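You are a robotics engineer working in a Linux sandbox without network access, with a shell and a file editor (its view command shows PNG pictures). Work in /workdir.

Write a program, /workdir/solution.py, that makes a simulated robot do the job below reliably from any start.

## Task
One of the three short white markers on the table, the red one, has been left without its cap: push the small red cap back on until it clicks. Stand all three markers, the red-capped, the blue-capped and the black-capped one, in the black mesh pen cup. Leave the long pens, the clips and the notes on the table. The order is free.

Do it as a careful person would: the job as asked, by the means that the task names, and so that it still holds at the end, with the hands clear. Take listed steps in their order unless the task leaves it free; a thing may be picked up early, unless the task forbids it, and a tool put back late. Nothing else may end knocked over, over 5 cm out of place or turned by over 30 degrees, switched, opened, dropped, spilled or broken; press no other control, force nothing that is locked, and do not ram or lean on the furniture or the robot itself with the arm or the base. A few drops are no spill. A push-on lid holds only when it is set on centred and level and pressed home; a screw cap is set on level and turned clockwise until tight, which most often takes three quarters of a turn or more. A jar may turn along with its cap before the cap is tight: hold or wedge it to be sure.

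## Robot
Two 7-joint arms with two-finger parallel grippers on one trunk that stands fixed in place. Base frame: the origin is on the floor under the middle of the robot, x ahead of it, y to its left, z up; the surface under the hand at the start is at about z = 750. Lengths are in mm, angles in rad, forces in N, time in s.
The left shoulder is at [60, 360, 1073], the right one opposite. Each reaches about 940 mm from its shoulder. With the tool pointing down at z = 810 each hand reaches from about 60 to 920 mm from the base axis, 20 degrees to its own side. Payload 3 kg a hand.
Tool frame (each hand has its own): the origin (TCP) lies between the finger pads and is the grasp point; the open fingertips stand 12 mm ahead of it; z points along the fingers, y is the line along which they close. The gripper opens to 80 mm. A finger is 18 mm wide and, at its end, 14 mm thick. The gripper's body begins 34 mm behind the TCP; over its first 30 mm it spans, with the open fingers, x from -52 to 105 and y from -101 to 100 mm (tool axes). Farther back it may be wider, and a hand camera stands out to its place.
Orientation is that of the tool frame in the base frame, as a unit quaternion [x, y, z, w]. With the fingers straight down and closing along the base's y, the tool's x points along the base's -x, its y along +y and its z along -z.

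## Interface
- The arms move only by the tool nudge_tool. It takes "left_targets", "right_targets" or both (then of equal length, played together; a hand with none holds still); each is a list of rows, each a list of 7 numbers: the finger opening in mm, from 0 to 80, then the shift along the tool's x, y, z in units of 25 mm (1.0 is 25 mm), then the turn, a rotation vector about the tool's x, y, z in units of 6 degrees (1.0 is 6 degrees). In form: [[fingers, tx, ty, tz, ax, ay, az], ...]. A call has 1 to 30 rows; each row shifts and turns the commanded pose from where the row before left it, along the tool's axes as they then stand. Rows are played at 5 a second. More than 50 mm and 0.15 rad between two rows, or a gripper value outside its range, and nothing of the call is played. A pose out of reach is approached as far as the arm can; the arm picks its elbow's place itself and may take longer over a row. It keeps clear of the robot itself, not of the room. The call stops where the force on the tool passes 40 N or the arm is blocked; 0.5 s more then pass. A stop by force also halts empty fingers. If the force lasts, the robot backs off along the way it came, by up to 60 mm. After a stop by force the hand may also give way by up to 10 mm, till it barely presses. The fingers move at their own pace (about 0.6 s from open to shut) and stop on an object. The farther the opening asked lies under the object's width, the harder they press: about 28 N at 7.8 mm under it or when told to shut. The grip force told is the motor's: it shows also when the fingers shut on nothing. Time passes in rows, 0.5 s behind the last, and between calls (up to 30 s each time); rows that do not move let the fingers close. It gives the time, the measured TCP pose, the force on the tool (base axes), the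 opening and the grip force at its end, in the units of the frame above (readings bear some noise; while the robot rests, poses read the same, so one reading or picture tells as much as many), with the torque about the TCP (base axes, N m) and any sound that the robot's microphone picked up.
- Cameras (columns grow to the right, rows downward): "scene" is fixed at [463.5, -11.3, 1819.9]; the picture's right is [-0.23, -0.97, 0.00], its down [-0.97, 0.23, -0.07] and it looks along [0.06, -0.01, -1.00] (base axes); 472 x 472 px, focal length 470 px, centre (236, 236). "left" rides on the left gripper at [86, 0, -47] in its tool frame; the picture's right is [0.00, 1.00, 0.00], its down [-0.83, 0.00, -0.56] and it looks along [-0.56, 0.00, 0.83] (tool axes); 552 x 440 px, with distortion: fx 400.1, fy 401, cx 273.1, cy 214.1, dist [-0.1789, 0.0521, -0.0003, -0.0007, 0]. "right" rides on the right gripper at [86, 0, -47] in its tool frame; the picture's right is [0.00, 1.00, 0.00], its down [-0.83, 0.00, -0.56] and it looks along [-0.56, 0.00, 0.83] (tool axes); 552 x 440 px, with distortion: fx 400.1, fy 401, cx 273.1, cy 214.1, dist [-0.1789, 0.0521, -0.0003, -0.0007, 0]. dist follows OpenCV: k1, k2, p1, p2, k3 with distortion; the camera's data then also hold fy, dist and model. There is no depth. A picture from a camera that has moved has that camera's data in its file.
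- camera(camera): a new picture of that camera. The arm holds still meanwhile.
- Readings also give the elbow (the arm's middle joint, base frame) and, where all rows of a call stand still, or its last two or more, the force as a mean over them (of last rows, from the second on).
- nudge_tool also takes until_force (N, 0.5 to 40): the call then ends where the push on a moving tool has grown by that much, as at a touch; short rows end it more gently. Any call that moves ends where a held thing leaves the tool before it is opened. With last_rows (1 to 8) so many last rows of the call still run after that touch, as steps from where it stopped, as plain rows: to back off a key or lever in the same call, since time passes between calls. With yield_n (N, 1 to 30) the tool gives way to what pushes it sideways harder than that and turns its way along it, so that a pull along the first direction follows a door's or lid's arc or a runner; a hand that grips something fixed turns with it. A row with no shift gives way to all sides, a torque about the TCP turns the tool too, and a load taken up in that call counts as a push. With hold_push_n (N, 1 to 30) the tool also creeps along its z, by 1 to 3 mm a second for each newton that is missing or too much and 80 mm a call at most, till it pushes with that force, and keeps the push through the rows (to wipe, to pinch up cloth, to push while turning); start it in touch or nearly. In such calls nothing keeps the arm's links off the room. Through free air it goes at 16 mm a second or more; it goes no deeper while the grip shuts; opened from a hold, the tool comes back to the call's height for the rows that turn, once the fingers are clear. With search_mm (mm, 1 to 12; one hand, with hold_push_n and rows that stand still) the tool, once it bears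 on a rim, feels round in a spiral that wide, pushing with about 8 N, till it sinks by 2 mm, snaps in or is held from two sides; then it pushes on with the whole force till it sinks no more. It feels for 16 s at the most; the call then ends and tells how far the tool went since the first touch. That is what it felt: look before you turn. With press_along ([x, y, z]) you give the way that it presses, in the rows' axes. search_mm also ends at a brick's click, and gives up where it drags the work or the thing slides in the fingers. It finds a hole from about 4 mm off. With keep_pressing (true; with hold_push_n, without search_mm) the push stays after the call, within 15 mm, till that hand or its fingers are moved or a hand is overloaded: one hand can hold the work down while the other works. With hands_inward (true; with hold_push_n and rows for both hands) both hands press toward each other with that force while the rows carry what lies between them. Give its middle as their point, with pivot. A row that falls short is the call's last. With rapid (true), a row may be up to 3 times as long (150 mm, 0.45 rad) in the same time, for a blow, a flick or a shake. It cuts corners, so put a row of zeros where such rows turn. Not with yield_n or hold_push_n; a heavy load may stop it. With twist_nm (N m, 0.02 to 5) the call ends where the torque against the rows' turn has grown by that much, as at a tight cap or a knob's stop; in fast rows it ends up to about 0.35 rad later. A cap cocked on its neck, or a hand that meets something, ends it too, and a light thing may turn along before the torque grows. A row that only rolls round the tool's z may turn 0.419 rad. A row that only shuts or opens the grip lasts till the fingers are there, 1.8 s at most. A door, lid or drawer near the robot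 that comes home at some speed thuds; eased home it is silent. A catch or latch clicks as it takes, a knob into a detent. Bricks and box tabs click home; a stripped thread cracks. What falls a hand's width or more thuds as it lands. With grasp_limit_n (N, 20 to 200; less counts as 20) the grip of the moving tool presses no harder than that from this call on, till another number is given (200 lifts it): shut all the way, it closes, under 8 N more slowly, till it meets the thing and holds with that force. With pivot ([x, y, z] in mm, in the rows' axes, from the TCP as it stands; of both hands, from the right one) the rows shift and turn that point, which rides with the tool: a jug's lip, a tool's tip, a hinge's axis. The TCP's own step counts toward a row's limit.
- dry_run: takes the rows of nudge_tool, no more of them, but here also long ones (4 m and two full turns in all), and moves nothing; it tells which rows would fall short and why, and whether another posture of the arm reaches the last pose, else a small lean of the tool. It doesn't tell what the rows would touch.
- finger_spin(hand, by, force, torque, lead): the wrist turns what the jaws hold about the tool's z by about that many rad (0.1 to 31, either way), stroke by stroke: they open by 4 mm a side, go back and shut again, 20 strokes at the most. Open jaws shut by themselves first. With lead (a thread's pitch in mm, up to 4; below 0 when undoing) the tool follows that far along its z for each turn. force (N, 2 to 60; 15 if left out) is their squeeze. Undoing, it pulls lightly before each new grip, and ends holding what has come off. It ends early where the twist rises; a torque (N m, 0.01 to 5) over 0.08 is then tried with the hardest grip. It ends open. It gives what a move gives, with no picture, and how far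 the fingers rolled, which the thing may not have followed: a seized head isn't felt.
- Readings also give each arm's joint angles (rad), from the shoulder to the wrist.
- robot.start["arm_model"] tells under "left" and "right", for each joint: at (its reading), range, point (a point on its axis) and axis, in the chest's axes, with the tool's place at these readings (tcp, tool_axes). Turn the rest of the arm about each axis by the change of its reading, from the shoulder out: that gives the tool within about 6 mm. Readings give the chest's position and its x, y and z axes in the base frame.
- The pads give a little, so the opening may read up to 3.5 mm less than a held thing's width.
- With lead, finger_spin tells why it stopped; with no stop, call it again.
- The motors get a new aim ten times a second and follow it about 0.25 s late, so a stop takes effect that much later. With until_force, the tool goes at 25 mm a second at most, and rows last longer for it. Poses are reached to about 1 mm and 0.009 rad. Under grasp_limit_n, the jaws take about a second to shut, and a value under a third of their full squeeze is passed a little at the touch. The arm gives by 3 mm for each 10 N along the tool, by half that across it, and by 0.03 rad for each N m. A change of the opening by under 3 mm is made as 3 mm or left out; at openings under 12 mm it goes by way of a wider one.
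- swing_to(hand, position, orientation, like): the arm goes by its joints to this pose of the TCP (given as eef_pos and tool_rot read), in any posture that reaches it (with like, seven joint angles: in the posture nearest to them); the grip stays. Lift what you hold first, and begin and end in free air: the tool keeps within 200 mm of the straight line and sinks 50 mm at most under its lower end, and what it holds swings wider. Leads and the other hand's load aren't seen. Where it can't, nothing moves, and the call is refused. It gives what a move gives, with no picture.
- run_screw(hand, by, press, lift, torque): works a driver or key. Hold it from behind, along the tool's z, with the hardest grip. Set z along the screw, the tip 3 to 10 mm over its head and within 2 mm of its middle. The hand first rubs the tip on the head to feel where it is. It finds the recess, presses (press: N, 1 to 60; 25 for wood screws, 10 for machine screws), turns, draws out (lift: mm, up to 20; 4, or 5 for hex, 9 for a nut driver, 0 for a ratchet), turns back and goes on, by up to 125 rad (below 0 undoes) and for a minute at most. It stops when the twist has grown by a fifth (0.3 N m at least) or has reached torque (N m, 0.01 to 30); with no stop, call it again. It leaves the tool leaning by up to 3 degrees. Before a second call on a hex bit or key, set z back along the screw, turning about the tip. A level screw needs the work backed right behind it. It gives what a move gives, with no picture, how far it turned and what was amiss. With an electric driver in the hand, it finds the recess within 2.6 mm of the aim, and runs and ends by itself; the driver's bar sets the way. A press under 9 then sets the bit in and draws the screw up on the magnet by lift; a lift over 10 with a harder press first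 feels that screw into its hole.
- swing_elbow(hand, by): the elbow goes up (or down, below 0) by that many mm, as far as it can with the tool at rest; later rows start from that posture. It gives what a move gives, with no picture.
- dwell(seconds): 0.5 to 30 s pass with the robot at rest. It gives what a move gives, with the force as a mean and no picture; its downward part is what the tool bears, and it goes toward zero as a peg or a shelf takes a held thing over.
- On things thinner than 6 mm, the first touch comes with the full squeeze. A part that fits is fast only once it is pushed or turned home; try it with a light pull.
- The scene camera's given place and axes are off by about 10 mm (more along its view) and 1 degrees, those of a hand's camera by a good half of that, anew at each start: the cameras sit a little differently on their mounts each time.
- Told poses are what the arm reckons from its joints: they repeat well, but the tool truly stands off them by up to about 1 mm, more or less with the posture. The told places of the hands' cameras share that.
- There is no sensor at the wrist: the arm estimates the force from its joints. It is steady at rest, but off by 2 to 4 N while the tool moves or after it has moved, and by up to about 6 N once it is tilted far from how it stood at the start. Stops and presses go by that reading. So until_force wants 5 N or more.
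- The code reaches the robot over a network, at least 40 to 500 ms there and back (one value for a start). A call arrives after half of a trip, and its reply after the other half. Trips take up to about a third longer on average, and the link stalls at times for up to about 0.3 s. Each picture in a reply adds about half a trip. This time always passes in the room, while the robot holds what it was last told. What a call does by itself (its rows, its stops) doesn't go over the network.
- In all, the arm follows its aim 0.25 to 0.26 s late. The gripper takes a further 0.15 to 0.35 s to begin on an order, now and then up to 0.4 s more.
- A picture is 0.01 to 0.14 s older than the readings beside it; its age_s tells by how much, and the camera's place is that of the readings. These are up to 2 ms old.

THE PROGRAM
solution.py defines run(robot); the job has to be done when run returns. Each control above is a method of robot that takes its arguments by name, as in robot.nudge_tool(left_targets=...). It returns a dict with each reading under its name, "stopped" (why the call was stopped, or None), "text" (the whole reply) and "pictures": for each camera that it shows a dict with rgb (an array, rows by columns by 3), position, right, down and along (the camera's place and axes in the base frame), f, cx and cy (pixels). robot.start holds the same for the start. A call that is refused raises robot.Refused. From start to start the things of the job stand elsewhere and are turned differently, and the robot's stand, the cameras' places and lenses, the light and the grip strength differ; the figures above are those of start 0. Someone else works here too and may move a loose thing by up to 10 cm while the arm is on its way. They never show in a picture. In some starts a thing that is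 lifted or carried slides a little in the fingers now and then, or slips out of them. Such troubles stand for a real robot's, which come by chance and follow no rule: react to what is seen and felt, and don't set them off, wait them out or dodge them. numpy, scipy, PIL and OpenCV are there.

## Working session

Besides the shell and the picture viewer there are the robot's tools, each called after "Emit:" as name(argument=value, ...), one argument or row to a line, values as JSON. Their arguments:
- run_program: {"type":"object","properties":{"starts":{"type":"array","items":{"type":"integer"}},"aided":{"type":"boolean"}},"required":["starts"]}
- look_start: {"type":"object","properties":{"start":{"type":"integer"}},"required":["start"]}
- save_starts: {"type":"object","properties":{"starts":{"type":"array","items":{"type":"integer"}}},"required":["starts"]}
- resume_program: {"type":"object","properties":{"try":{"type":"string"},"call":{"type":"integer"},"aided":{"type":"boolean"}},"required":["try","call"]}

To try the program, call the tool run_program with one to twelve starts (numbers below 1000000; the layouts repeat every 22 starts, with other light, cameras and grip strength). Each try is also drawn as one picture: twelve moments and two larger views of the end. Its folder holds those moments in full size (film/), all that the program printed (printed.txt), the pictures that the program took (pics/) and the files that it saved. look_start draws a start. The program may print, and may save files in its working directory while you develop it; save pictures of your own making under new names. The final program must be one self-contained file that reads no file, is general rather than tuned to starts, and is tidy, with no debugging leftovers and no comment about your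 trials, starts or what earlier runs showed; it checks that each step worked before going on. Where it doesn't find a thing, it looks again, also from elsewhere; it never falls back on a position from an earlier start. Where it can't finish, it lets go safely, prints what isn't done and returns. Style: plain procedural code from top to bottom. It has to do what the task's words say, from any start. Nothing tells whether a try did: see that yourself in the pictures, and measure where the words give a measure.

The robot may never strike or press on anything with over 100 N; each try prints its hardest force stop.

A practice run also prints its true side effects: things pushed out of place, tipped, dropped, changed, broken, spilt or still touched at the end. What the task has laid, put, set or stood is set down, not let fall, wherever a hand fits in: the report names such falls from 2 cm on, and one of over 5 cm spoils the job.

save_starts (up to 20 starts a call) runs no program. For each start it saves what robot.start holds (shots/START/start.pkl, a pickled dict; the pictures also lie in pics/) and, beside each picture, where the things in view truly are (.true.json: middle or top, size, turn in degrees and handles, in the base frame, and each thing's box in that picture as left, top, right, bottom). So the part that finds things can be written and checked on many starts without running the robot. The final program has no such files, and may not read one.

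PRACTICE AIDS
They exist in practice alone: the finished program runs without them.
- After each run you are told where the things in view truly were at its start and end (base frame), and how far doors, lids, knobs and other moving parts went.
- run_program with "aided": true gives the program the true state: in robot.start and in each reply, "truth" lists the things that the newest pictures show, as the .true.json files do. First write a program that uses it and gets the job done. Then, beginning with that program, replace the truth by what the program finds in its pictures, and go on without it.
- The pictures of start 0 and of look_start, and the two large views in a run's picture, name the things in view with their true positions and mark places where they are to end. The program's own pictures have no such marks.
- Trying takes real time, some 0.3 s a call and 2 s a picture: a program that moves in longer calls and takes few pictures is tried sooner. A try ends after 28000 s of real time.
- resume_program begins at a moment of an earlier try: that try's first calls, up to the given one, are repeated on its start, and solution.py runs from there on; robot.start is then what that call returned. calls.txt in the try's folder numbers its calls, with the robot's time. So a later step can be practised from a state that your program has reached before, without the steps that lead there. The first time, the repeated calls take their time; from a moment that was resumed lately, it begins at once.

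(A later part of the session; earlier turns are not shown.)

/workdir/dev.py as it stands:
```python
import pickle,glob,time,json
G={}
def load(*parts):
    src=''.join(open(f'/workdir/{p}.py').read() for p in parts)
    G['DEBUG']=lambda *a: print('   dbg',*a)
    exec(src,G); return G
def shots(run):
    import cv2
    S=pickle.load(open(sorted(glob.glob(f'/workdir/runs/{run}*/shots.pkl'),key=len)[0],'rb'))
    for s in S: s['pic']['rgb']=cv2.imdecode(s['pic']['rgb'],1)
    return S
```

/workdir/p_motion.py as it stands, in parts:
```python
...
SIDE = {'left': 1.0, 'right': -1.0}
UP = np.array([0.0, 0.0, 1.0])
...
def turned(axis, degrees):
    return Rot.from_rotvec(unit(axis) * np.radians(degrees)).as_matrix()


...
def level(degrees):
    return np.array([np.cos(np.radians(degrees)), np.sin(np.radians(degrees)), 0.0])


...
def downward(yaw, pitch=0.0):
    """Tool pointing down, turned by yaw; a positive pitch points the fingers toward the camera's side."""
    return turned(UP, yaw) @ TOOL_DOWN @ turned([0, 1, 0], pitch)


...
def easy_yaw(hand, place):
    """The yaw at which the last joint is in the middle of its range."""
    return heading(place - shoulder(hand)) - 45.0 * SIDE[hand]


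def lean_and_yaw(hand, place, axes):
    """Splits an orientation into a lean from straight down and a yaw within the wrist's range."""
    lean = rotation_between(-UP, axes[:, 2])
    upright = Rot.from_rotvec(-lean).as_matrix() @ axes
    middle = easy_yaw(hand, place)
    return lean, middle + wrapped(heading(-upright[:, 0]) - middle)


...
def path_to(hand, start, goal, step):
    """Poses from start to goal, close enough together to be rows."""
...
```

```bash
cd /workdir; cat > tmp/t_ik.py <<'EOF'
import sys,os; os.chdir('/workdir'); sys.path.insert(0,'/workdir')
import dev, numpy as np, kin
np.set_printoptions(precision=2,suppress=True,linewidth=200)
globals().update(dev.load('p_motion'))
def follow(h,poses):
    q=None; at=(np.array([400.,430*SIDE[h],1000.]),downward(0)); q,_,_=kin.ik(h,*at); worst=9; err=0
    for g in poses:
        for p,R in path_to(h,at,g,60):
            q,n,mg=kin.ik(h,p,R,q,it=25); err=max(err,n)
        at=g
    return q,round(err,3),mg.min().round(2),mg.argmin()
def boxes(p,R):
    pts=[]
    for (x0,x1),(y0,y1),(z0,z1) in (((-52,35),(-101,101),(-100,-34)),((35,105),(-35,35),(-70,-34)),((-9,9),(-25,25),(-34,12)),((-50,50),(-50,50),(-260,-100))):
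        g=np.stack(np.meshgrid(np.linspace(x0,x1,12),np.linspace(y0,y1,14),np.linspace(z0,z1,10)),-1).reshape(-1,3); pts.append(g)
    return np.vstack(pts)@R.T+p
from scipy.spatial import cKDTree
for head in (90,105,120):
  for rise in (45,35):
    m=level(head)*np.cos(np.radians(rise))+UP*np.sin(np.radians(rise)); y=level(head-90); z=np.cross(m,y)
    RA=np.c_[m,y,z]@turned([0,1,0],18); g=np.array([470.,-20,845]); pA=g-9.5*RA[:,2]
    RB=np.c_[-y,z,-m]; mouth=g+44*m
    A=boxes(pA,RA); tr=cKDTree(A)
    print('head',head,'rise',rise,'A',follow('right',[(pA,RA)]),'yaw',lean_and_yaw('right',pA,RA)[1]-easy_yaw('right',pA),'low',A[:,2].min().round())
    pB=mouth+21*m; B=boxes(pB,RB); print('   B axial',follow('left',[(pB,RB)]),'clear',tr.query(B)[0].min().round(),'low',B[:,2].min().round())
    for pitch in (18,28):
      for psi in (-45,-30,0,30,45):
        R=turned(m,psi)@RB@turned([0,1,0],pitch-90); e=np.array([np.cos(np.radians(pitch)),0,np.sin(np.radians(pitch))])
        p=mouth-R@(np.array([0,0,10.])+15*e); B=boxes(p,R)
        if head==105: print('   B cross',pitch,psi,R[:,2],follow('left',[(p+60*m,R),(p,R)]),'clear',tr.query(B)[0].min().round(),'low',B[:,2].min().round(),'yaw',round(lean_and_yaw('left',p,R)[1]-easy_yaw('left',p)))
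EOF
python tmp/t_ik.py
```

```text
head 90 rise 45 A (array([0.15, 0.39, 0.31, 2.37, 1.75, 0.87, 0.41]), np.float64(0.0), np.float64(0.67), np.int64(3)) yaw -173.9598013247223 low 818.0
   B axial (array([ 0.57,  0.21,  0.02,  2.39,  1.52,  0.63, -0.75]), np.float64(0.0), np.float64(0.65), np.int64(3)) clear 13.0 low 844.0
head 90 rise 35 A (array([0.19, 0.35, 0.35, 2.36, 1.67, 0.67, 0.55]), np.float64(0.0), np.float64(0.67), np.int64(3)) yaw -174.0338712553887 low 830.0
   B axial (array([ 0.56,  0.25, -0.06,  2.41,  1.69,  0.82, -0.96]), np.float64(0.0), np.float64(0.63), np.int64(3)) clear 13.0 low 819.0
head 105 rise 45 A (array([0.18, 0.45, 0.23, 2.27, 1.42, 1.  , 0.51]), np.float64(0.0), np.float64(0.77), np.int64(3)) yaw -158.8349316029222 low 818.0
   B axial (array([ 0.66,  0.17,  0.02,  2.43,  1.87,  0.45, -0.81]), np.float64(0.0), np.float64(0.61), np.int64(3)) clear 13.0 low 844.0
   B cross 18 -45 [ 0.83 -0.5   0.26] (array([ 2.06, -1.73, -2.35,  2.56, -0.95, -0.58, -1.33]), np.float64(0.999), np.float64(0.0), np.int64(1)) clear 28.0 low 751.0 yaw 86
   B cross 18 -30 [ 0.94 -0.32  0.12] (array([ 2.32,  1.73, -0.9 ,  2.51,  1.05, -0.58,  1.89]), np.float64(1.004), np.float64(0.0), np.int64(1)) clear 20.0 low 774.0 yaw 105
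   B cross 18 0 [ 0.98  0.04 -0.22] (array([-0.84, -1.49,  2.16,  2.3 ,  1.84, -0.27,  0.88]), np.float64(0.144), np.float64(0.24), np.int64(1)) clear 3.0 low 801.0 yaw 135
   B cross 18 30 [ 0.77  0.33 -0.55] (array([-0.71, -1.5 ,  1.86,  2.4 ,  0.96,  0.51,  1.78]), np.float64(0.0), np.float64(0.23), np.int64(1)) clear 0.0 low 830.0 yaw 157
   B cross 18 45 [ 0.58  0.42 -0.69] (array([-0.8 , -1.42,  1.78,  2.3 ,  0.88,  0.78,  1.84]), np.float64(0.0), np.float64(0.24), np.int64(6)) clear 1.0 low 845.0 yaw 166
   B cross 28 -45 [ 0.8  -0.59  0.11] (array([ 2.2 , -1.73, -2.26,  2.62, -0.73, -0.58, -1.33]), np.float64(0.943), np.float64(0.0), np.int64(1)) clear 36.0 low 770.0 yaw 80
   B cross 28 -30 [ 0.91 -0.42 -0.02] (array([ 2.23, -1.73, -2.29,  2.73, -0.58, -0.58, -1.32]), np.float64(1.697), np.float64(0.0), np.int64(1)) clear 30.0 low 783.0 yaw 98
   B cross 28 0 [ 0.94 -0.09 -0.33] (array([ 2.09,  1.09, -0.91,  2.56,  0.89, -0.58,  1.53]), np.float64(0.557), np.float64(0.0), np.int64(5)) clear 2.0 low 808.0 yaw 129
   B cross 28 30 [ 0.74  0.18 -0.64] (array([-0.76, -1.33,  1.89,  2.44,  1.19,  0.35,  1.5 ]), np.float64(0.0), np.float64(0.4), np.int64(1)) clear 1.0 low 837.0 yaw 153
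   B cross 28 45 [ 0.57  0.27 -0.77] (array([-0.8 , -1.29,  1.79,  2.37,  1.05,  0.64,  1.66]), np.float64(0.0), np.float64(0.42), np.int64(6)) clear 1.0 low 857.0 yaw 163
head 105 rise 35 A (array([0.23, 0.39, 0.26, 2.29, 1.34, 0.83, 0.62]), np.float64(0.0), np.float64(0.75), np.int64(3)) yaw -158.9217856940194 low 830.0
   B axial (array([ 0.65,  0.19, -0.06,  2.48,  2.07,  0.66, -1.05]), np.float64(0.0), np.float64(0.56), np.int64(3)) clear 13.0 low 819.0
   B cross 18 -45 [ 0.81 -0.44  0.37] (array([ 1.61, -1.73, -2.63,  2.65, -1.16, -0.58, -1.27]), np.float64(1.147), np.float64(0.0), np.int64(1)) clear 28.0 low 713.0 yaw 95
   B cross 18 -30 [ 0.93 -0.29  0.21] (array([ 2.31,  1.73, -0.84,  2.39,  1.35, -0.58,  1.8 ]), np.float64(1.029), np.float64(0.0), np.int64(1)) clear 20.0 low 752.0 yaw 114
   B cross 18 0 [ 0.98  0.   -0.18] (array([ 2.15,  1.31, -0.85,  2.39,  1.41, -0.55,  1.4 ]), np.float64(0.597), np.float64(0.02), np.int64(5)) clear 3.0 low 785.0 yaw 142
   B cross 18 30 [ 0.79  0.23 -0.57] (array([-0.71, -1.46,  1.92,  2.44,  1.15,  0.38,  1.77]), np.float64(0.0), np.float64(0.27), np.int64(1)) clear 0.0 low 817.0 yaw 162
   B cross 18 45 [ 0.62  0.3  -0.73] (array([-0.78, -1.37,  1.82,  2.38,  1.06,  0.63,  1.81]), np.float64(0.0), np.float64(0.26), np.int64(6)) clear 1.0 low 840.0 yaw 170
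   B cross 28 -45 [ 0.8  -0.56  0.24] (array([ 2.05, -1.73, -2.36,  2.56, -0.96, -0.58, -1.16]), np.float64(0.82), np.float64(0.0), np.int64(1)) clear 36.0 low 746.0 yaw 87
   B cross 28 -30 [ 0.9  -0.42  0.09] (array([ 2.06, -1.73, -2.34,  2.66, -0.7 , -0.58, -1.27]), np.float64(1.357), np.float64(0.0), np.int64(1)) clear 30.0 low 773.0 yaw 106
   B cross 28 0 [ 0.95 -0.14 -0.27] (array([ 2.15,  1.24, -0.94,  2.61,  0.75, -0.58,  1.95]), np.float64(0.602), np.float64(0.0), np.int64(5)) clear 2.0 low 790.0 yaw 135
   B cross 28 30 [ 0.77  0.07 -0.63] (array([-0.82, -1.21,  2.  ,  2.44,  1.48,  0.14,  1.34]), np.float64(0.0), np.float64(0.52), np.int64(1)) clear 1.0 low 824.0 yaw 157
   B cross 28 45 [ 0.61  0.14 -0.78] (array([-0.81, -1.2 ,  1.86,  2.43,  1.27,  0.46,  1.57]), np.float64(0.0), np.float64(0.51), np.int64(6)) clear 1.0 low 846.0 yaw 166
head 120 rise 45 A (array([0.22, 0.52, 0.17, 2.13, 1.15, 1.16, 0.56]), np.float64(0.0), np.float64(0.91), np.int64(3)) yaw -143.7679080275081 low 818.0
   B axial (array([ 0.73,  0.17,  0.02,  2.4 ,  2.34,  0.28, -1.  ]), np.float64(0.0), np.float64(0.52), np.int64(4)) clear 13.0 low 844.0
head 120 rise 35 A (array([0.26, 0.45, 0.19, 2.17, 1.08, 1.  , 0.64]), np.float64(0.0), np.float64(0.86), np.int64(3)) yaw -143.86141510943992 low 830.0
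   B axial (array([ 0.74,  0.16, -0.05,  2.5 ,  2.53,  0.53, -1.23]), np.float64(0.0), np.float64(0.34), np.int64(4)) clear 13.0 low 819.0
```

```bash
cd /workdir; python - <<'EOF'
s=open('tmp/t_ik.py').read()
s=s[:s.index('for head in')]+'''
def carrying(d,way,y):
    Y=np.array([0,1.,0]); return np.c_[way,y,np.cross(way,y)]@np.c_[d,Y,np.cross(d,Y)].T
def e(p): return np.array([np.cos(np.radians(p)),0,np.sin(np.radians(p))])
for x,yy in ((470,0),(440,40)):
 for rise in (0,15):
  for ba,bb in ((55,55),(50,65),(60,60),(65,50)):
    m=level(0)*np.cos(np.radians(rise))+UP*np.sin(np.radians(rise))
    yA=turned(m,ba)@level(-90); yB=turned(m,-bb)@level(90)
    RA=carrying(e(18),m,yA); g=np.array([x,yy,850.]); pA=g-9.5*RA[:,2]; mouth=g+44*m
    A=boxes(pA,RA); tr=cKDTree(A)
    R=carrying(e(18),-m,yB); p=mouth-R@(np.array([0,0,10.])+15*e(18)); B=boxes(p,R)
    print(x,rise,ba,bb,'zA',RA[:,2],'zB',R[:,2],'clear',tr.query(B)[0].min().round(),'low',A[:,2].min().round(),B[:,2].min().round())
    a=follow('right',[(pA,RA)]); b=follow('left',[(p+60*m,R),(p,R)])
    print('    A',a[0],float(a[1]),float(a[2]),'yaw',round(lean_and_yaw('right',pA,RA)[1]-easy_yaw('right',pA)),' B',b[0],float(b[1]),float(b[2]),'yaw',round(lean_and_yaw('left',p,R)[1]-easy_yaw('left',p)))
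'''
open('tmp/t_ik2.py','w').write(s)
EOF
python tmp/t_ik2.py
```

```text
470 0 55 55 zA [ 0.31  0.78 -0.55] zB [-0.31 -0.78 -0.55] clear 20.0 low 782.0 782.0
    A [ 2.11  1.36 -1.31  2.55  2.68  1.44 -3.65] 0.213 0.0 yaw 85  B [ 0.27  0.55  0.16  2.02  1.19  1.02 -0.66] 0.0 1.02 yaw 72
470 0 50 65 zA [ 0.31  0.73 -0.61] zB [-0.31 -0.86 -0.4 ] clear 20.0 low 789.0 769.0
    A [ 2.13  1.33 -1.33  2.53  2.57  1.36 -3.65] 0.181 0.0 yaw 86  B [ 0.21  0.6   0.17  2.01  1.3   1.14 -0.82] 0.0 1.03 yaw 70
470 0 60 60 zA [ 0.31  0.82 -0.48] zB [-0.31 -0.82 -0.48] clear 20.0 low 775.0 775.0
    A [ 2.1   1.38 -1.28  2.56  2.78  1.51 -3.65] 0.213 0.0 yaw 84  B [ 0.24  0.57  0.16  2.02  1.25  1.08 -0.75] 0.0 1.02 yaw 71
470 0 65 50 zA [ 0.31  0.86 -0.4 ] zB [-0.31 -0.73 -0.61] clear 20.0 low 769.0 789.0
    A [ 2.07  1.38 -1.24  2.57  2.86  1.57 -3.65] 0.215 0.0 yaw 83  B [ 0.29  0.53  0.16  2.02  1.12  0.96 -0.57] 0.0 1.01 yaw 73
470 15 55 55 zA [ 0.44  0.78 -0.45] zB [-0.16 -0.78 -0.61] clear 20.0 low 768.0 809.0
    A [ 2.25  1.57 -1.23  2.59  2.86  1.35 -3.65] 0.4 0.0 yaw 92  B [ 0.35  0.44  0.13  2.13  1.33  0.86 -0.92] 0.0 0.9 yaw 65
470 15 50 65 zA [ 0.46  0.73 -0.51] zB [-0.19 -0.86 -0.47] clear 20.0 low 775.0 793.0
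    A [ 2.28  1.61 -1.25  2.57  2.86  1.29 -3.65] 0.323 0.0 yaw 93  B [ 0.29  0.49  0.13  2.11  1.41  1.02 -1.07] 0.0 0.93 yaw 61
470 15 60 60 zA [ 0.42  0.82 -0.38] zB [-0.18 -0.82 -0.54] clear 20.0 low 761.0 801.0
    A [ 2.21  1.52 -1.21  2.6   2.86  1.42 -3.65] 0.42 0.0 yaw 92  B [ 0.32  0.46  0.12  2.12  1.38  0.94 -1.  ] 0.0 0.92 yaw 63
470 15 65 50 zA [ 0.4   0.86 -0.31] zB [-0.14 -0.73 -0.67] clear 20.0 low 756.0 818.0
    A [ 2.16  1.46 -1.18  2.61  2.86  1.49 -3.65] 0.412 0.0 yaw 92  B [ 0.36  0.42  0.14  2.14  1.27  0.78 -0.82] 0.0 0.9 yaw 67
440 0 55 55 zA [ 0.31  0.78 -0.55] zB [-0.31 -0.78 -0.55] clear 20.0 low 782.0 782.0
    A [ 2.21  1.28 -1.29  2.53  2.68  1.28 -3.65] 0.165 0.0 yaw 79  B [ 0.26  0.46  0.11  2.17  1.21  1.05 -0.75] 0.0 0.87 yaw 71
440 0 50 65 zA [ 0.31  0.73 -0.61] zB [-0.31 -0.86 -0.4 ] clear 20.0 low 789.0 769.0
    A [ 2.22  1.24 -1.31  2.5   2.57  1.2  -3.65] 0.132 0.0 yaw 80  B [ 0.2   0.51  0.12  2.15  1.3   1.17 -0.9 ] 0.0 0.89 yaw 69
440 0 60 60 zA [ 0.31  0.82 -0.48] zB [-0.31 -0.82 -0.48] clear 20.0 low 775.0 775.0
    A [ 2.2   1.31 -1.26  2.55  2.79  1.36 -3.65] 0.198 0.0 yaw 78  B [ 0.23  0.48  0.11  2.16  1.26  1.11 -0.83] 0.0 0.88 yaw 70
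440 0 65 50 zA [ 0.31  0.86 -0.4 ] zB [-0.31 -0.73 -0.61] clear 20.0 low 769.0 789.0
    A [ 2.18  1.31 -1.23  2.56  2.86  1.43 -3.65] 0.232 0.0 yaw 77  B [ 0.28  0.44  0.11  2.17  1.15  0.99 -0.66] 0.0 0.87 yaw 72
440 15 55 55 zA [ 0.44  0.78 -0.45] zB [-0.16 -0.78 -0.61] clear 20.0 low 768.0 809.0
    A [ 2.36  1.53 -1.23  2.55  2.86  1.21 -3.65] 0.43 0.0 yaw 87  B [ 0.37  0.34  0.05  2.27  1.36  0.9  -1.  ] 0.0 0.76 yaw 64
440 15 50 65 zA [ 0.46  0.73 -0.51] zB [-0.19 -0.86 -0.47] clear 20.0 low 775.0 793.0
    A [ 2.38  1.55 -1.25  2.54  2.86  1.14 -3.65] 0.35 0.0 yaw 87  B [ 0.31  0.4   0.04  2.25  1.42  1.07 -1.15] 0.0 0.79 yaw 60
440 15 60 60 zA [ 0.42  0.82 -0.38] zB [-0.18 -0.82 -0.54] clear 20.0 low 761.0 801.0
    A [ 2.33  1.5  -1.2   2.57  2.86  1.28 -3.65] 0.472 0.0 yaw 87  B [ 0.32  0.37  0.06  2.26  1.39  0.98 -1.07] 0.0 0.77 yaw 62
440 15 65 50 zA [ 0.4   0.86 -0.31] zB [-0.14 -0.73 -0.67] clear 20.0 low 756.0 818.0
    A [ 2.29  1.45 -1.18  2.59  2.86  1.35 -3.65] 0.474 0.0 yaw 87  B [ 0.38  0.32  0.07  2.28  1.31  0.81 -0.91] 0.0 0.75 yaw 65
```

```bash
cd /workdir; python - <<'EOF'
s=open('tmp/t_ik2.py').read()
s=s[:s.index('for x,yy in')]+'''
import itertools
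from multiprocessing import Pool
def job(a):
    head,rise,ba,phi=a
    m=level(head)*np.cos(np.radians(rise))+UP*np.sin(np.radians(rise))
    yA=turned(m,ba)@level(head-90); yB=-turned(m,phi)@yA
    RA=carrying(e(18),m,yA); g=np.array([480,20,850.])-30*m*[1,1,0]; pA=g-9.5*RA[:,2]; mouth=g+44*m
    R=carrying(e(18),-m,yB); p=mouth-R@(np.array([0,0,10.])+15*e(18))
    if RA[2,2]>-0.25 or R[2,2]>-0.25 or RA[1,2]<0 or R[1,2]>0: return None
    A=boxes(pA,RA); B=boxes(p,R)
    a_=follow('right',[(pA,RA)]); b=follow('left',[(p+60*m,R),(p,R)])
    if a_[1]>0.01 or b[1]>0.01: return None
    return (min(a_[2],b[2]),a,cKDTree(A).query(B)[0].min().round(),A[:,2].min().round(),B[:,2].min().round(),RA[:,2],R[:,2],a_[0],b[0],round(lean_and_yaw('right',pA,RA)[1]-easy_yaw('right',pA)),round(lean_and_yaw('left',p,R)[1]-easy_yaw('left',p)))
with Pool(4) as P: res=[r for r in P.map(job,list(itertools.product(range(0,360,20),(0,15,30),(-70,-55,-40,40,55,70),(-115,115)))) if r]
res.sort(key=lambda r:-r[0])
for r in res[:14]: print(*r)
'''
open('tmp/t_ik3.py','w').write(s)
EOF
nproc; time python tmp/t_ik3.py
```

```text
2
0.59 (240, 0, -70, 115) 20.0 764.0 797.0 [-0.93  0.18 -0.33] [ 0.74 -0.07 -0.67] [ 0.33  1.13  0.27  1.07  0.52  1.93 -0.76] [ 0.11  0.38  0.7   2.38 -1.99  0.74  0.54] -15 -25
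0.42 (300, 15, 55, -115) 20.0 768.0 801.0 [ 0.89  0.01 -0.45] [-0.8  -0.26 -0.54] [-0.9  -1.31  1.85  2.4  -0.59 -0.15  0.07] [ 0.29  0.78  0.21  1.54  0.52  1.6  -1.07] 28 6
0.39 (120, 30, -55, 115) 20.0 759.0 817.0 [ 0.4   0.86 -0.32] [-0.7  -0.44 -0.57] [ 0.39  0.38  0.15  2.42  2.44  0.94 -0.67] [-0.54  0.89  1.04  1.97  0.08  1.2  -3.26] -151 -131
0.34 (120, 15, -40, 115) 20.0 790.0 779.0 [ 0.29  0.73 -0.62] [-0.68 -0.66 -0.32] [ 0.48  0.34  0.16  2.31  2.18  0.49 -0.44] [-0.79  1.32  1.19  2.02 -0.09  1.11 -3.31] -143 -134
0.34 (120, 30, -40, 115) 20.0 779.0 797.0 [ 0.21  0.85 -0.48] [-0.72 -0.58 -0.37] [ 0.34  0.37  0.2   2.35  2.1   0.75 -0.31] [-0.56  0.95  0.99  1.96  0.28  1.23 -3.31] -149 -123
0.3 (320, 30, 40, -115) 20.0 779.0 797.0 [ 0.88  0.06 -0.48] [-0.7  -0.61 -0.37] [-0.9  -1.32  1.86  2.47 -0.43 -0.27 -0.51] [ 0.21  0.69  0.18  1.76  0.87  1.51 -1.37] 54 8
0.28 (100, 0, 70, -115) 20.0 764.0 797.0 [-0.93  0.15 -0.33] [ 0.72 -0.19 -0.67] [ 0.75  1.07 -0.48  1.23  0.92  2.14  1.8 ] [-0.94 -1.15  1.97  2.38  2.46  0.32  0.74] -176 175
0.23 (300, 0, 55, -115) 20.0 782.0 775.0 [ 0.83  0.12 -0.55] [-0.87 -0.14 -0.48] [-0.99 -1.2   1.91  2.46 -0.31 -0.35 -0.09] [ 0.32  0.93  0.22  1.34  0.44  1.77 -0.81] 20 14
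0.21 (60, 0, 70, -115) 20.0 764.0 797.0 [-0.62  0.71 -0.33] [ 0.43 -0.6  -0.67] [-0.79  1.49  1.23  2.04 -0.27  0.97 -3.44] [ 0.72  0.28 -0.09  2.36  2.45  0.4  -0.82] 142 133
0.19 (100, 30, -40, 115) 20.0 779.0 797.0 [ 0.49  0.73 -0.48] [-0.88 -0.3  -0.37] [ 0.52  0.32  0.11  2.41  2.67  0.68 -0.51] [-0.5   1.27  1.15  1.64 -0.14  1.61 -3.17] -169 -144
0.18 (320, 15, 40, -115) 20.0 790.0 779.0 [ 0.77  0.16 -0.62] [-0.77 -0.55 -0.32] [-1.04 -1.09  1.9   2.49 -0.45 -0.4  -0.55] [ 0.2   0.8   0.2   1.63  0.81  1.61 -1.11] 48 19
0.17 (80, 15, -55, 115) 20.0 768.0 801.0 [ 0.84  0.3  -0.45] [-0.84 -0.03 -0.54] [ 2.61 -0.88 -1.95  2.54 -2.69  1.18 -1.97] [ 0.97  0.94 -0.7   1.46  0.79  1.99  1.81] 176 179
0.15 (60, 0, 55, -115) 20.0 782.0 775.0 [-0.52  0.66 -0.55] [ 0.56 -0.68 -0.48] [-0.79  1.39  1.25  2.13 -0.47  0.84 -3.35] [ 0.65  0.28 -0.08  2.48  2.71  0.72 -1.19] 145 130
0.08 (100, 15, -40, 115) 20.0 790.0 779.0 [ 0.52  0.59 -0.62] [-0.86 -0.39 -0.32] [ 0.91  0.32 -0.21  2.33  2.78  0.42 -0.62] [-0.59  1.39  1.2   1.69 -0.19  1.55 -3.36] -163 -154
real	0m17.816s
user	0m34.802s
sys	0m0.048s
```

```bash
cd /workdir; python - <<'EOF'
s=open('tmp/t_ik3.py').read()
s=s.replace("if RA[2,2]>-0.25 or R[2,2]>-0.25 or RA[1,2]<0 or R[1,2]>0: return None","if RA[2,2]>0.1 or R[2,2]>0.1 or RA[1,2]<-0.35 or R[1,2]>0.35: return None")
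s=s.replace("    A=boxes(pA,RA); B=boxes(p,R)\n","    A=boxes(pA,RA); B=boxes(p,R); up=780-min(A[:,2].min(),B[:,2].min()); pA=pA+up*UP; p=p+up*UP\n")
s=s.replace("A[:,2].min().round(),B[:,2].min().round()","round(850+up)")
s=s.replace("range(0,360,20),(0,15,30),(-70,-55,-40,40,55,70),(-115,115)","range(0,360,20),(0,20,45,70),range(-105,106,15),(-110,110)").replace("Pool(4)","Pool(2)").replace("res[:14]","res[:24]")
open('tmp/t_ik3.py','w').write(s)
EOF
time python tmp/t_ik3.py
```

```text
0.94 (340, 70, 0, -110) 20.0 830 [ 0.94 -0.34 -0.03] [-0.69 -0.7  -0.18] [ 0.99  0.72  0.15  2.09 -1.71  1.6  -0.34] [ 0.1   0.72  0.23  1.81  0.97  1.6  -2.2 ] 71 -33
0.92 (80, 70, 30, 110) 20.0 849 [-0.32  0.95  0.01] [-0.74 -0.67 -0.04] [0.06 0.73 0.28 2.07 1.46 1.42 0.54] [-0.12  0.81  0.46  1.79  0.86  1.66 -2.7 ] -167 -68
0.92 (300, 70, 45, -110) 20.0 861 [ 0.95 -0.3   0.06] [-0.61 -0.67 -0.43] [ 0.97  0.7   0.18  2.12 -1.78  1.69 -0.11] [ 0.28  0.49  0.09  1.95  0.98  1.43 -2.13] 59 -29
0.9 (80, 70, 45, 110) 20.0 861 [-0.53  0.84  0.06] [-0.55 -0.83  0.  ] [0.13 0.81 0.2  1.89 1.27 1.63 0.72] [ 0.04  0.64  0.23  1.98  1.19  1.65 -2.74] -157 -50
0.9 (280, 20, 60, -110) 20.0 872 [ 0.89 -0.3  -0.34] [-0.73 -0.05 -0.68] [ 0.57  0.56  0.53  2.14 -1.71  1.41  0.49] [ 0.36  0.69  0.23  1.56  0.32  1.59 -1.21] 11 -12
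0.87 (100, 70, 0, 110) 20.0 830 [-0.17  0.98 -0.03] [-0.81 -0.56 -0.18] [0.04 0.73 0.31 2.14 1.6  1.31 0.29] [-0.16  0.86  0.57  1.73  0.64  1.59 -2.75] -165 -82
0.86 (0, 70, -15, -110) 20.0 840 [ 0.97 -0.25 -0.02] [-0.62 -0.78 -0.1 ] [ 0.99  0.67  0.14  2.18 -1.8   1.56 -0.4 ] [ 0.09  0.69  0.21  1.88  1.09  1.6  -2.28] 82 -30
0.85 (60, 70, 45, 110) 20.0 861 [-0.21  0.98  0.06] [-0.81 -0.59  0.  ] [0.02 0.7  0.32 2.15 1.57 1.42 0.55] [-0.13  0.88  0.51  1.67  0.78  1.76 -2.56] -178 -70
0.85 (280, 45, 75, -110) 20.0 892 [ 0.97 -0.23  0.04] [-0.48 -0.42 -0.77] [ 0.8   0.62  0.35  2.18 -1.9   1.7   0.34] [ 0.42  0.33  0.1   2.01  0.68  1.17 -1.61] 34 -15
0.85 (300, 45, 45, -110) 20.0 862 [ 0.93 -0.26 -0.26] [-0.71 -0.49 -0.5 ] [ 0.71  0.56  0.4   2.19 -1.76  1.42  0.07] [ 0.27  0.6   0.16  1.78  0.75  1.49 -1.63] 43 -14
0.84 (140, 70, -45, 110) 20.0 861 [-0.13  0.99  0.06] [-0.76 -0.49 -0.43] [0.06 0.69 0.28 2.16 1.68 1.42 0.04] [ 0.05  0.59  0.36  1.83  0.67  1.53 -2.81] -154 -85
0.84 (320, 70, 30, -110) 20.0 849 [ 0.98 -0.2   0.01] [-0.56 -0.75 -0.35] [ 0.97  0.66  0.16  2.19 -1.86  1.59 -0.14] [ 0.25  0.52  0.1   1.99  1.08  1.43 -2.15] 70 -23
0.84 (340, 45, 0, -110) 20.0 841 [ 0.84 -0.3  -0.45] [-0.73 -0.69  0.01] [ 0.76  0.5   0.3   2.2  -1.59  1.19 -0.52] [ 0.07  0.89  0.26  1.66  0.99  1.76 -1.79] 70 -13
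0.82 (100, 70, 15, 110) 20.0 840 [-0.41  0.91 -0.02] [-0.66 -0.74 -0.1 ] [0.1  0.77 0.24 1.98 1.36 1.46 0.51] [-0.05  0.71  0.36  1.9   0.97  1.57 -2.83] -156 -66
0.81 (120, 70, -30, 110) 20.0 849 [-0.03  1.    0.01] [-0.84 -0.43 -0.35] [0.04 0.66 0.32 2.23 1.78 1.33 0.05] [-0.11  0.77  0.56  1.72  0.51  1.6  -2.77] -164 -91
0.81 (280, 0, 60, -110) 20.0 855 [ 0.86 -0.16 -0.48] [-0.77  0.18 -0.61] [ 0.35  0.56  0.68  2.21 -1.83  1.24  0.78] [ 0.42  0.91  0.25  1.29  0.15  1.81 -0.91] -1 -3
0.8 (120, 70, -15, 110) 20.0 840 [-0.27  0.96 -0.02] [-0.73 -0.63 -0.26] [0.07 0.74 0.27 2.07 1.5  1.38 0.27] [-0.05  0.68  0.41  1.87  0.8   1.51 -2.85] -154 -77
0.79 (160, 70, -45, 110) 20.0 861 [-0.46  0.88  0.06] [-0.55 -0.72 -0.43] [0.11 0.81 0.23 1.91 1.33 1.57 0.22] [ 0.31  0.41  0.05  2.08  1.06  1.38 -2.86] -134 -64
0.79 (300, 20, 45, -110) 20.0 852 [ 0.84 -0.11 -0.53] [-0.82 -0.3  -0.48] [ 0.47  0.47  0.53  2.25 -1.8   1.06  0.29] [ 0.28  0.8   0.21  1.53  0.57  1.65 -1.18] 30 1
0.78 (20, 70, -30, -110) 20.0 849 [ 0.99 -0.15  0.01] [-0.53 -0.84 -0.04] [ 1.03  0.62  0.08  2.26 -1.9   1.54 -0.44] [ 0.1   0.65  0.17  1.96  1.22  1.61 -2.38] 93 -28
0.78 (100, 70, 30, 110) 20.0 849 [-0.62  0.78  0.01] [-0.46 -0.88 -0.04] [0.17 0.86 0.17 1.78 1.17 1.65 0.69] [ 0.12  0.59  0.14  2.07  1.3   1.59 -2.87] -147 -48
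0.77 (320, 45, 30, -110) 20.0 845 [ 0.92 -0.15 -0.36] [-0.68 -0.65 -0.34] [ 0.69  0.5   0.36  2.26 -1.84  1.22 -0.08] [ 0.2   0.66  0.17  1.81  0.93  1.51 -1.67] 58 -5
0.76 (80, 70, 15, 110) 20.0 840 [-0.07  1.   -0.02] [-0.87 -0.47 -0.1 ] [-0.    0.69  0.36  2.22  1.71  1.28  0.32] [-0.17  0.97  0.62  1.59  0.55  1.73 -2.65] -177 -86
0.76 (140, 70, -30, 110) 20.0 849 [-0.37  0.93  0.01] [-0.64 -0.69 -0.35] [0.09 0.76 0.25 2.   1.41 1.46 0.24] [ 0.14  0.53  0.21  1.98  0.96  1.46 -2.89] -144 -71
real	1m27.758s
user	2m43.969s
sys	0m0.103s
```

```bash
cd /workdir && ls && cat p_motion.py
```

```text
aided1.py
dev.py
explore1.py
explore2.py
explore3.py
explore4.py
kin.py
lib_motion.py
mont.py
p_camera.py
p_cap.py
p_marker.py
p_motion.py
pics
runs
shots
solution.py
start0
tmp
import cv2
import numpy as np
from scipy.ndimage import gaussian_filter1d
from scipy.optimize import least_squares
from scipy.spatial.transform import Rotation as Rot

HANDS = ('left', 'right')
SIDE = {'left': 1.0, 'right': -1.0}
UP = np.array([0.0, 0.0, 1.0])
TOOL_DOWN = np.diag([-1.0, 1.0, -1.0])
FINGERTIP = 12.0
PAD_FACE, PAD_THICKNESS, PAD_REAR, PAD_FRONT = 8.75, 9.5, -5.7, 10.7


# ---------------------------------------------------------------- geometry

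def unit(v):
    return np.asarray(v, float) / np.linalg.norm(v)


def turned(axis, degrees):
    return Rot.from_rotvec(unit(axis) * np.radians(degrees)).as_matrix()


def heading(v):
    return np.degrees(np.arctan2(v[1], v[0]))


def level(degrees):
    return np.array([np.cos(np.radians(degrees)), np.sin(np.radians(degrees)), 0.0])


def wrapped(degrees):
    return (degrees + 180.0) % 360.0 - 180.0


def rotation_between(a, b):
    """The smallest rotation that takes direction a to direction b, as a rotation vector."""
    axis = np.cross(a, b)
    size = np.linalg.norm(axis)
    return axis / max(size, 1e-9) * np.arctan2(size, np.dot(a, b))


def downward(yaw, pitch=0.0):
    """Tool pointing down, turned by yaw; a positive pitch points the fingers toward the camera's side."""
    return turned(UP, yaw) @ TOOL_DOWN @ turned([0, 1, 0], pitch)


def shoulder(hand):
    return np.array([60.0, 360.0 * SIDE[hand], 1073.0])


def easy_yaw(hand, place):
    """The yaw at which the last joint is in the middle of its range."""
    return heading(place - shoulder(hand)) - 45.0 * SIDE[hand]


def lean_and_yaw(hand, place, axes):
    """Splits an orientation into a lean from straight down and a yaw within the wrist's range."""
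    lean = rotation_between(-UP, axes[:, 2])
    upright = Rot.from_rotvec(-lean).as_matrix() @ axes
    middle = easy_yaw(hand, place)
    return lean, middle + wrapped(heading(-upright[:, 0]) - middle)


# ---------------------------------------------------------------- moving

def told_pose(reading, hand):
    return np.array(reading[hand + '_eef_pos'], float), Rot.from_quat(reading[hand + '_tool_rot']).as_matrix()


def path_to(hand, start, goal, step):
    """Poses from start to goal, close enough together to be rows."""
    (p0, r0), (p1, r1) = start, goal
    (lean0, yaw0), (lean1, yaw1) = lean_and_yaw(hand, p0, r0), lean_and_yaw(hand, p1, r1)
    turn = np.linalg.norm(lean1 - lean0) + abs(np.radians(yaw1 - yaw0))
    count = int(np.ceil(max(np.linalg.norm(p1 - p0) / step, turn / 0.135, 1.0)))
    return [(p0 + (p1 - p0) * f,
             Rot.from_rotvec(lean0 + (lean1 - lean0) * f).as_matrix() @ downward(yaw0 + (yaw1 - yaw0) * f))
            for f in np.arange(1, count + 1) / count]


def rows_for(start, poses, opening):
    rows = []
    for (p0, r0), (p1, r1) in zip([start] + poses, poses):
        turn = Rot.from_matrix(r0.T @ r1).as_rotvec() / np.radians(6.0)
        rows.append([float(v) for v in (opening, *(r0.T @ (p1 - p0) / 25.0), *turn)])
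    return rows


def play(state, paths, **options):
    """Plays a list of poses for one or both hands. Tells whether it ran to its end."""
    count = max(len(path) for path in paths.values())
    paths = {hand: path + [path[-1]] * (count - len(path)) for hand, path in paths.items()}
    for first in range(0, count, 30):
        parts = {hand: path[first:first + 30] for hand, path in paths.items()}
        targets = {hand + '_targets': rows_for(state['pose'][hand], part, state['opening'][hand])
                   for hand, part in parts.items()}
        reading = state['reading'] = state['robot'].nudge_tool(**targets, **options)
        state['heard'] += str(reading.get('heard') or '')
        state['pose'] = {hand: told_pose(reading, hand) for hand in HANDS}
        log(state, parts)
        if reading['stopped']:
            return False
    return True


def route(state, hand, goals, step=40.0):
    poses, at = [], state['pose'][hand]
    for goal in goals:
        poses += path_to(hand, at, goal, step)
        at = goal
    return poses


def move(state, hand, *goals, step=40.0, **options):
    return play(state, {hand: route(state, hand, goals, step)}, **options)


def shift(state, hand, by, step=40.0, **options):
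    place, axes = state['pose'][hand]
    return move(state, hand, (place + by, axes), step=step, **options)


def set_fingers(state, hand, opening):
    state['opening'][hand] = opening
    play(state, {hand: [state['pose'][hand]]})
    return state['reading'][hand + '_grip_width']


def over_the_top(state, hand, goal, height):
    """Waypoints that rise to a safe height, cross over and come down on the goal."""
    (p0, r0), (p1, r1) = state['pose'][hand], goal
    goals = [(np.r_[p0[:2], height], r0)] if p0[2] < height - 1.0 else []
    if p1[2] < height - 1.0:
        goals.append((np.r_[p1[:2], height], r1))
    return goals + [goal]
```

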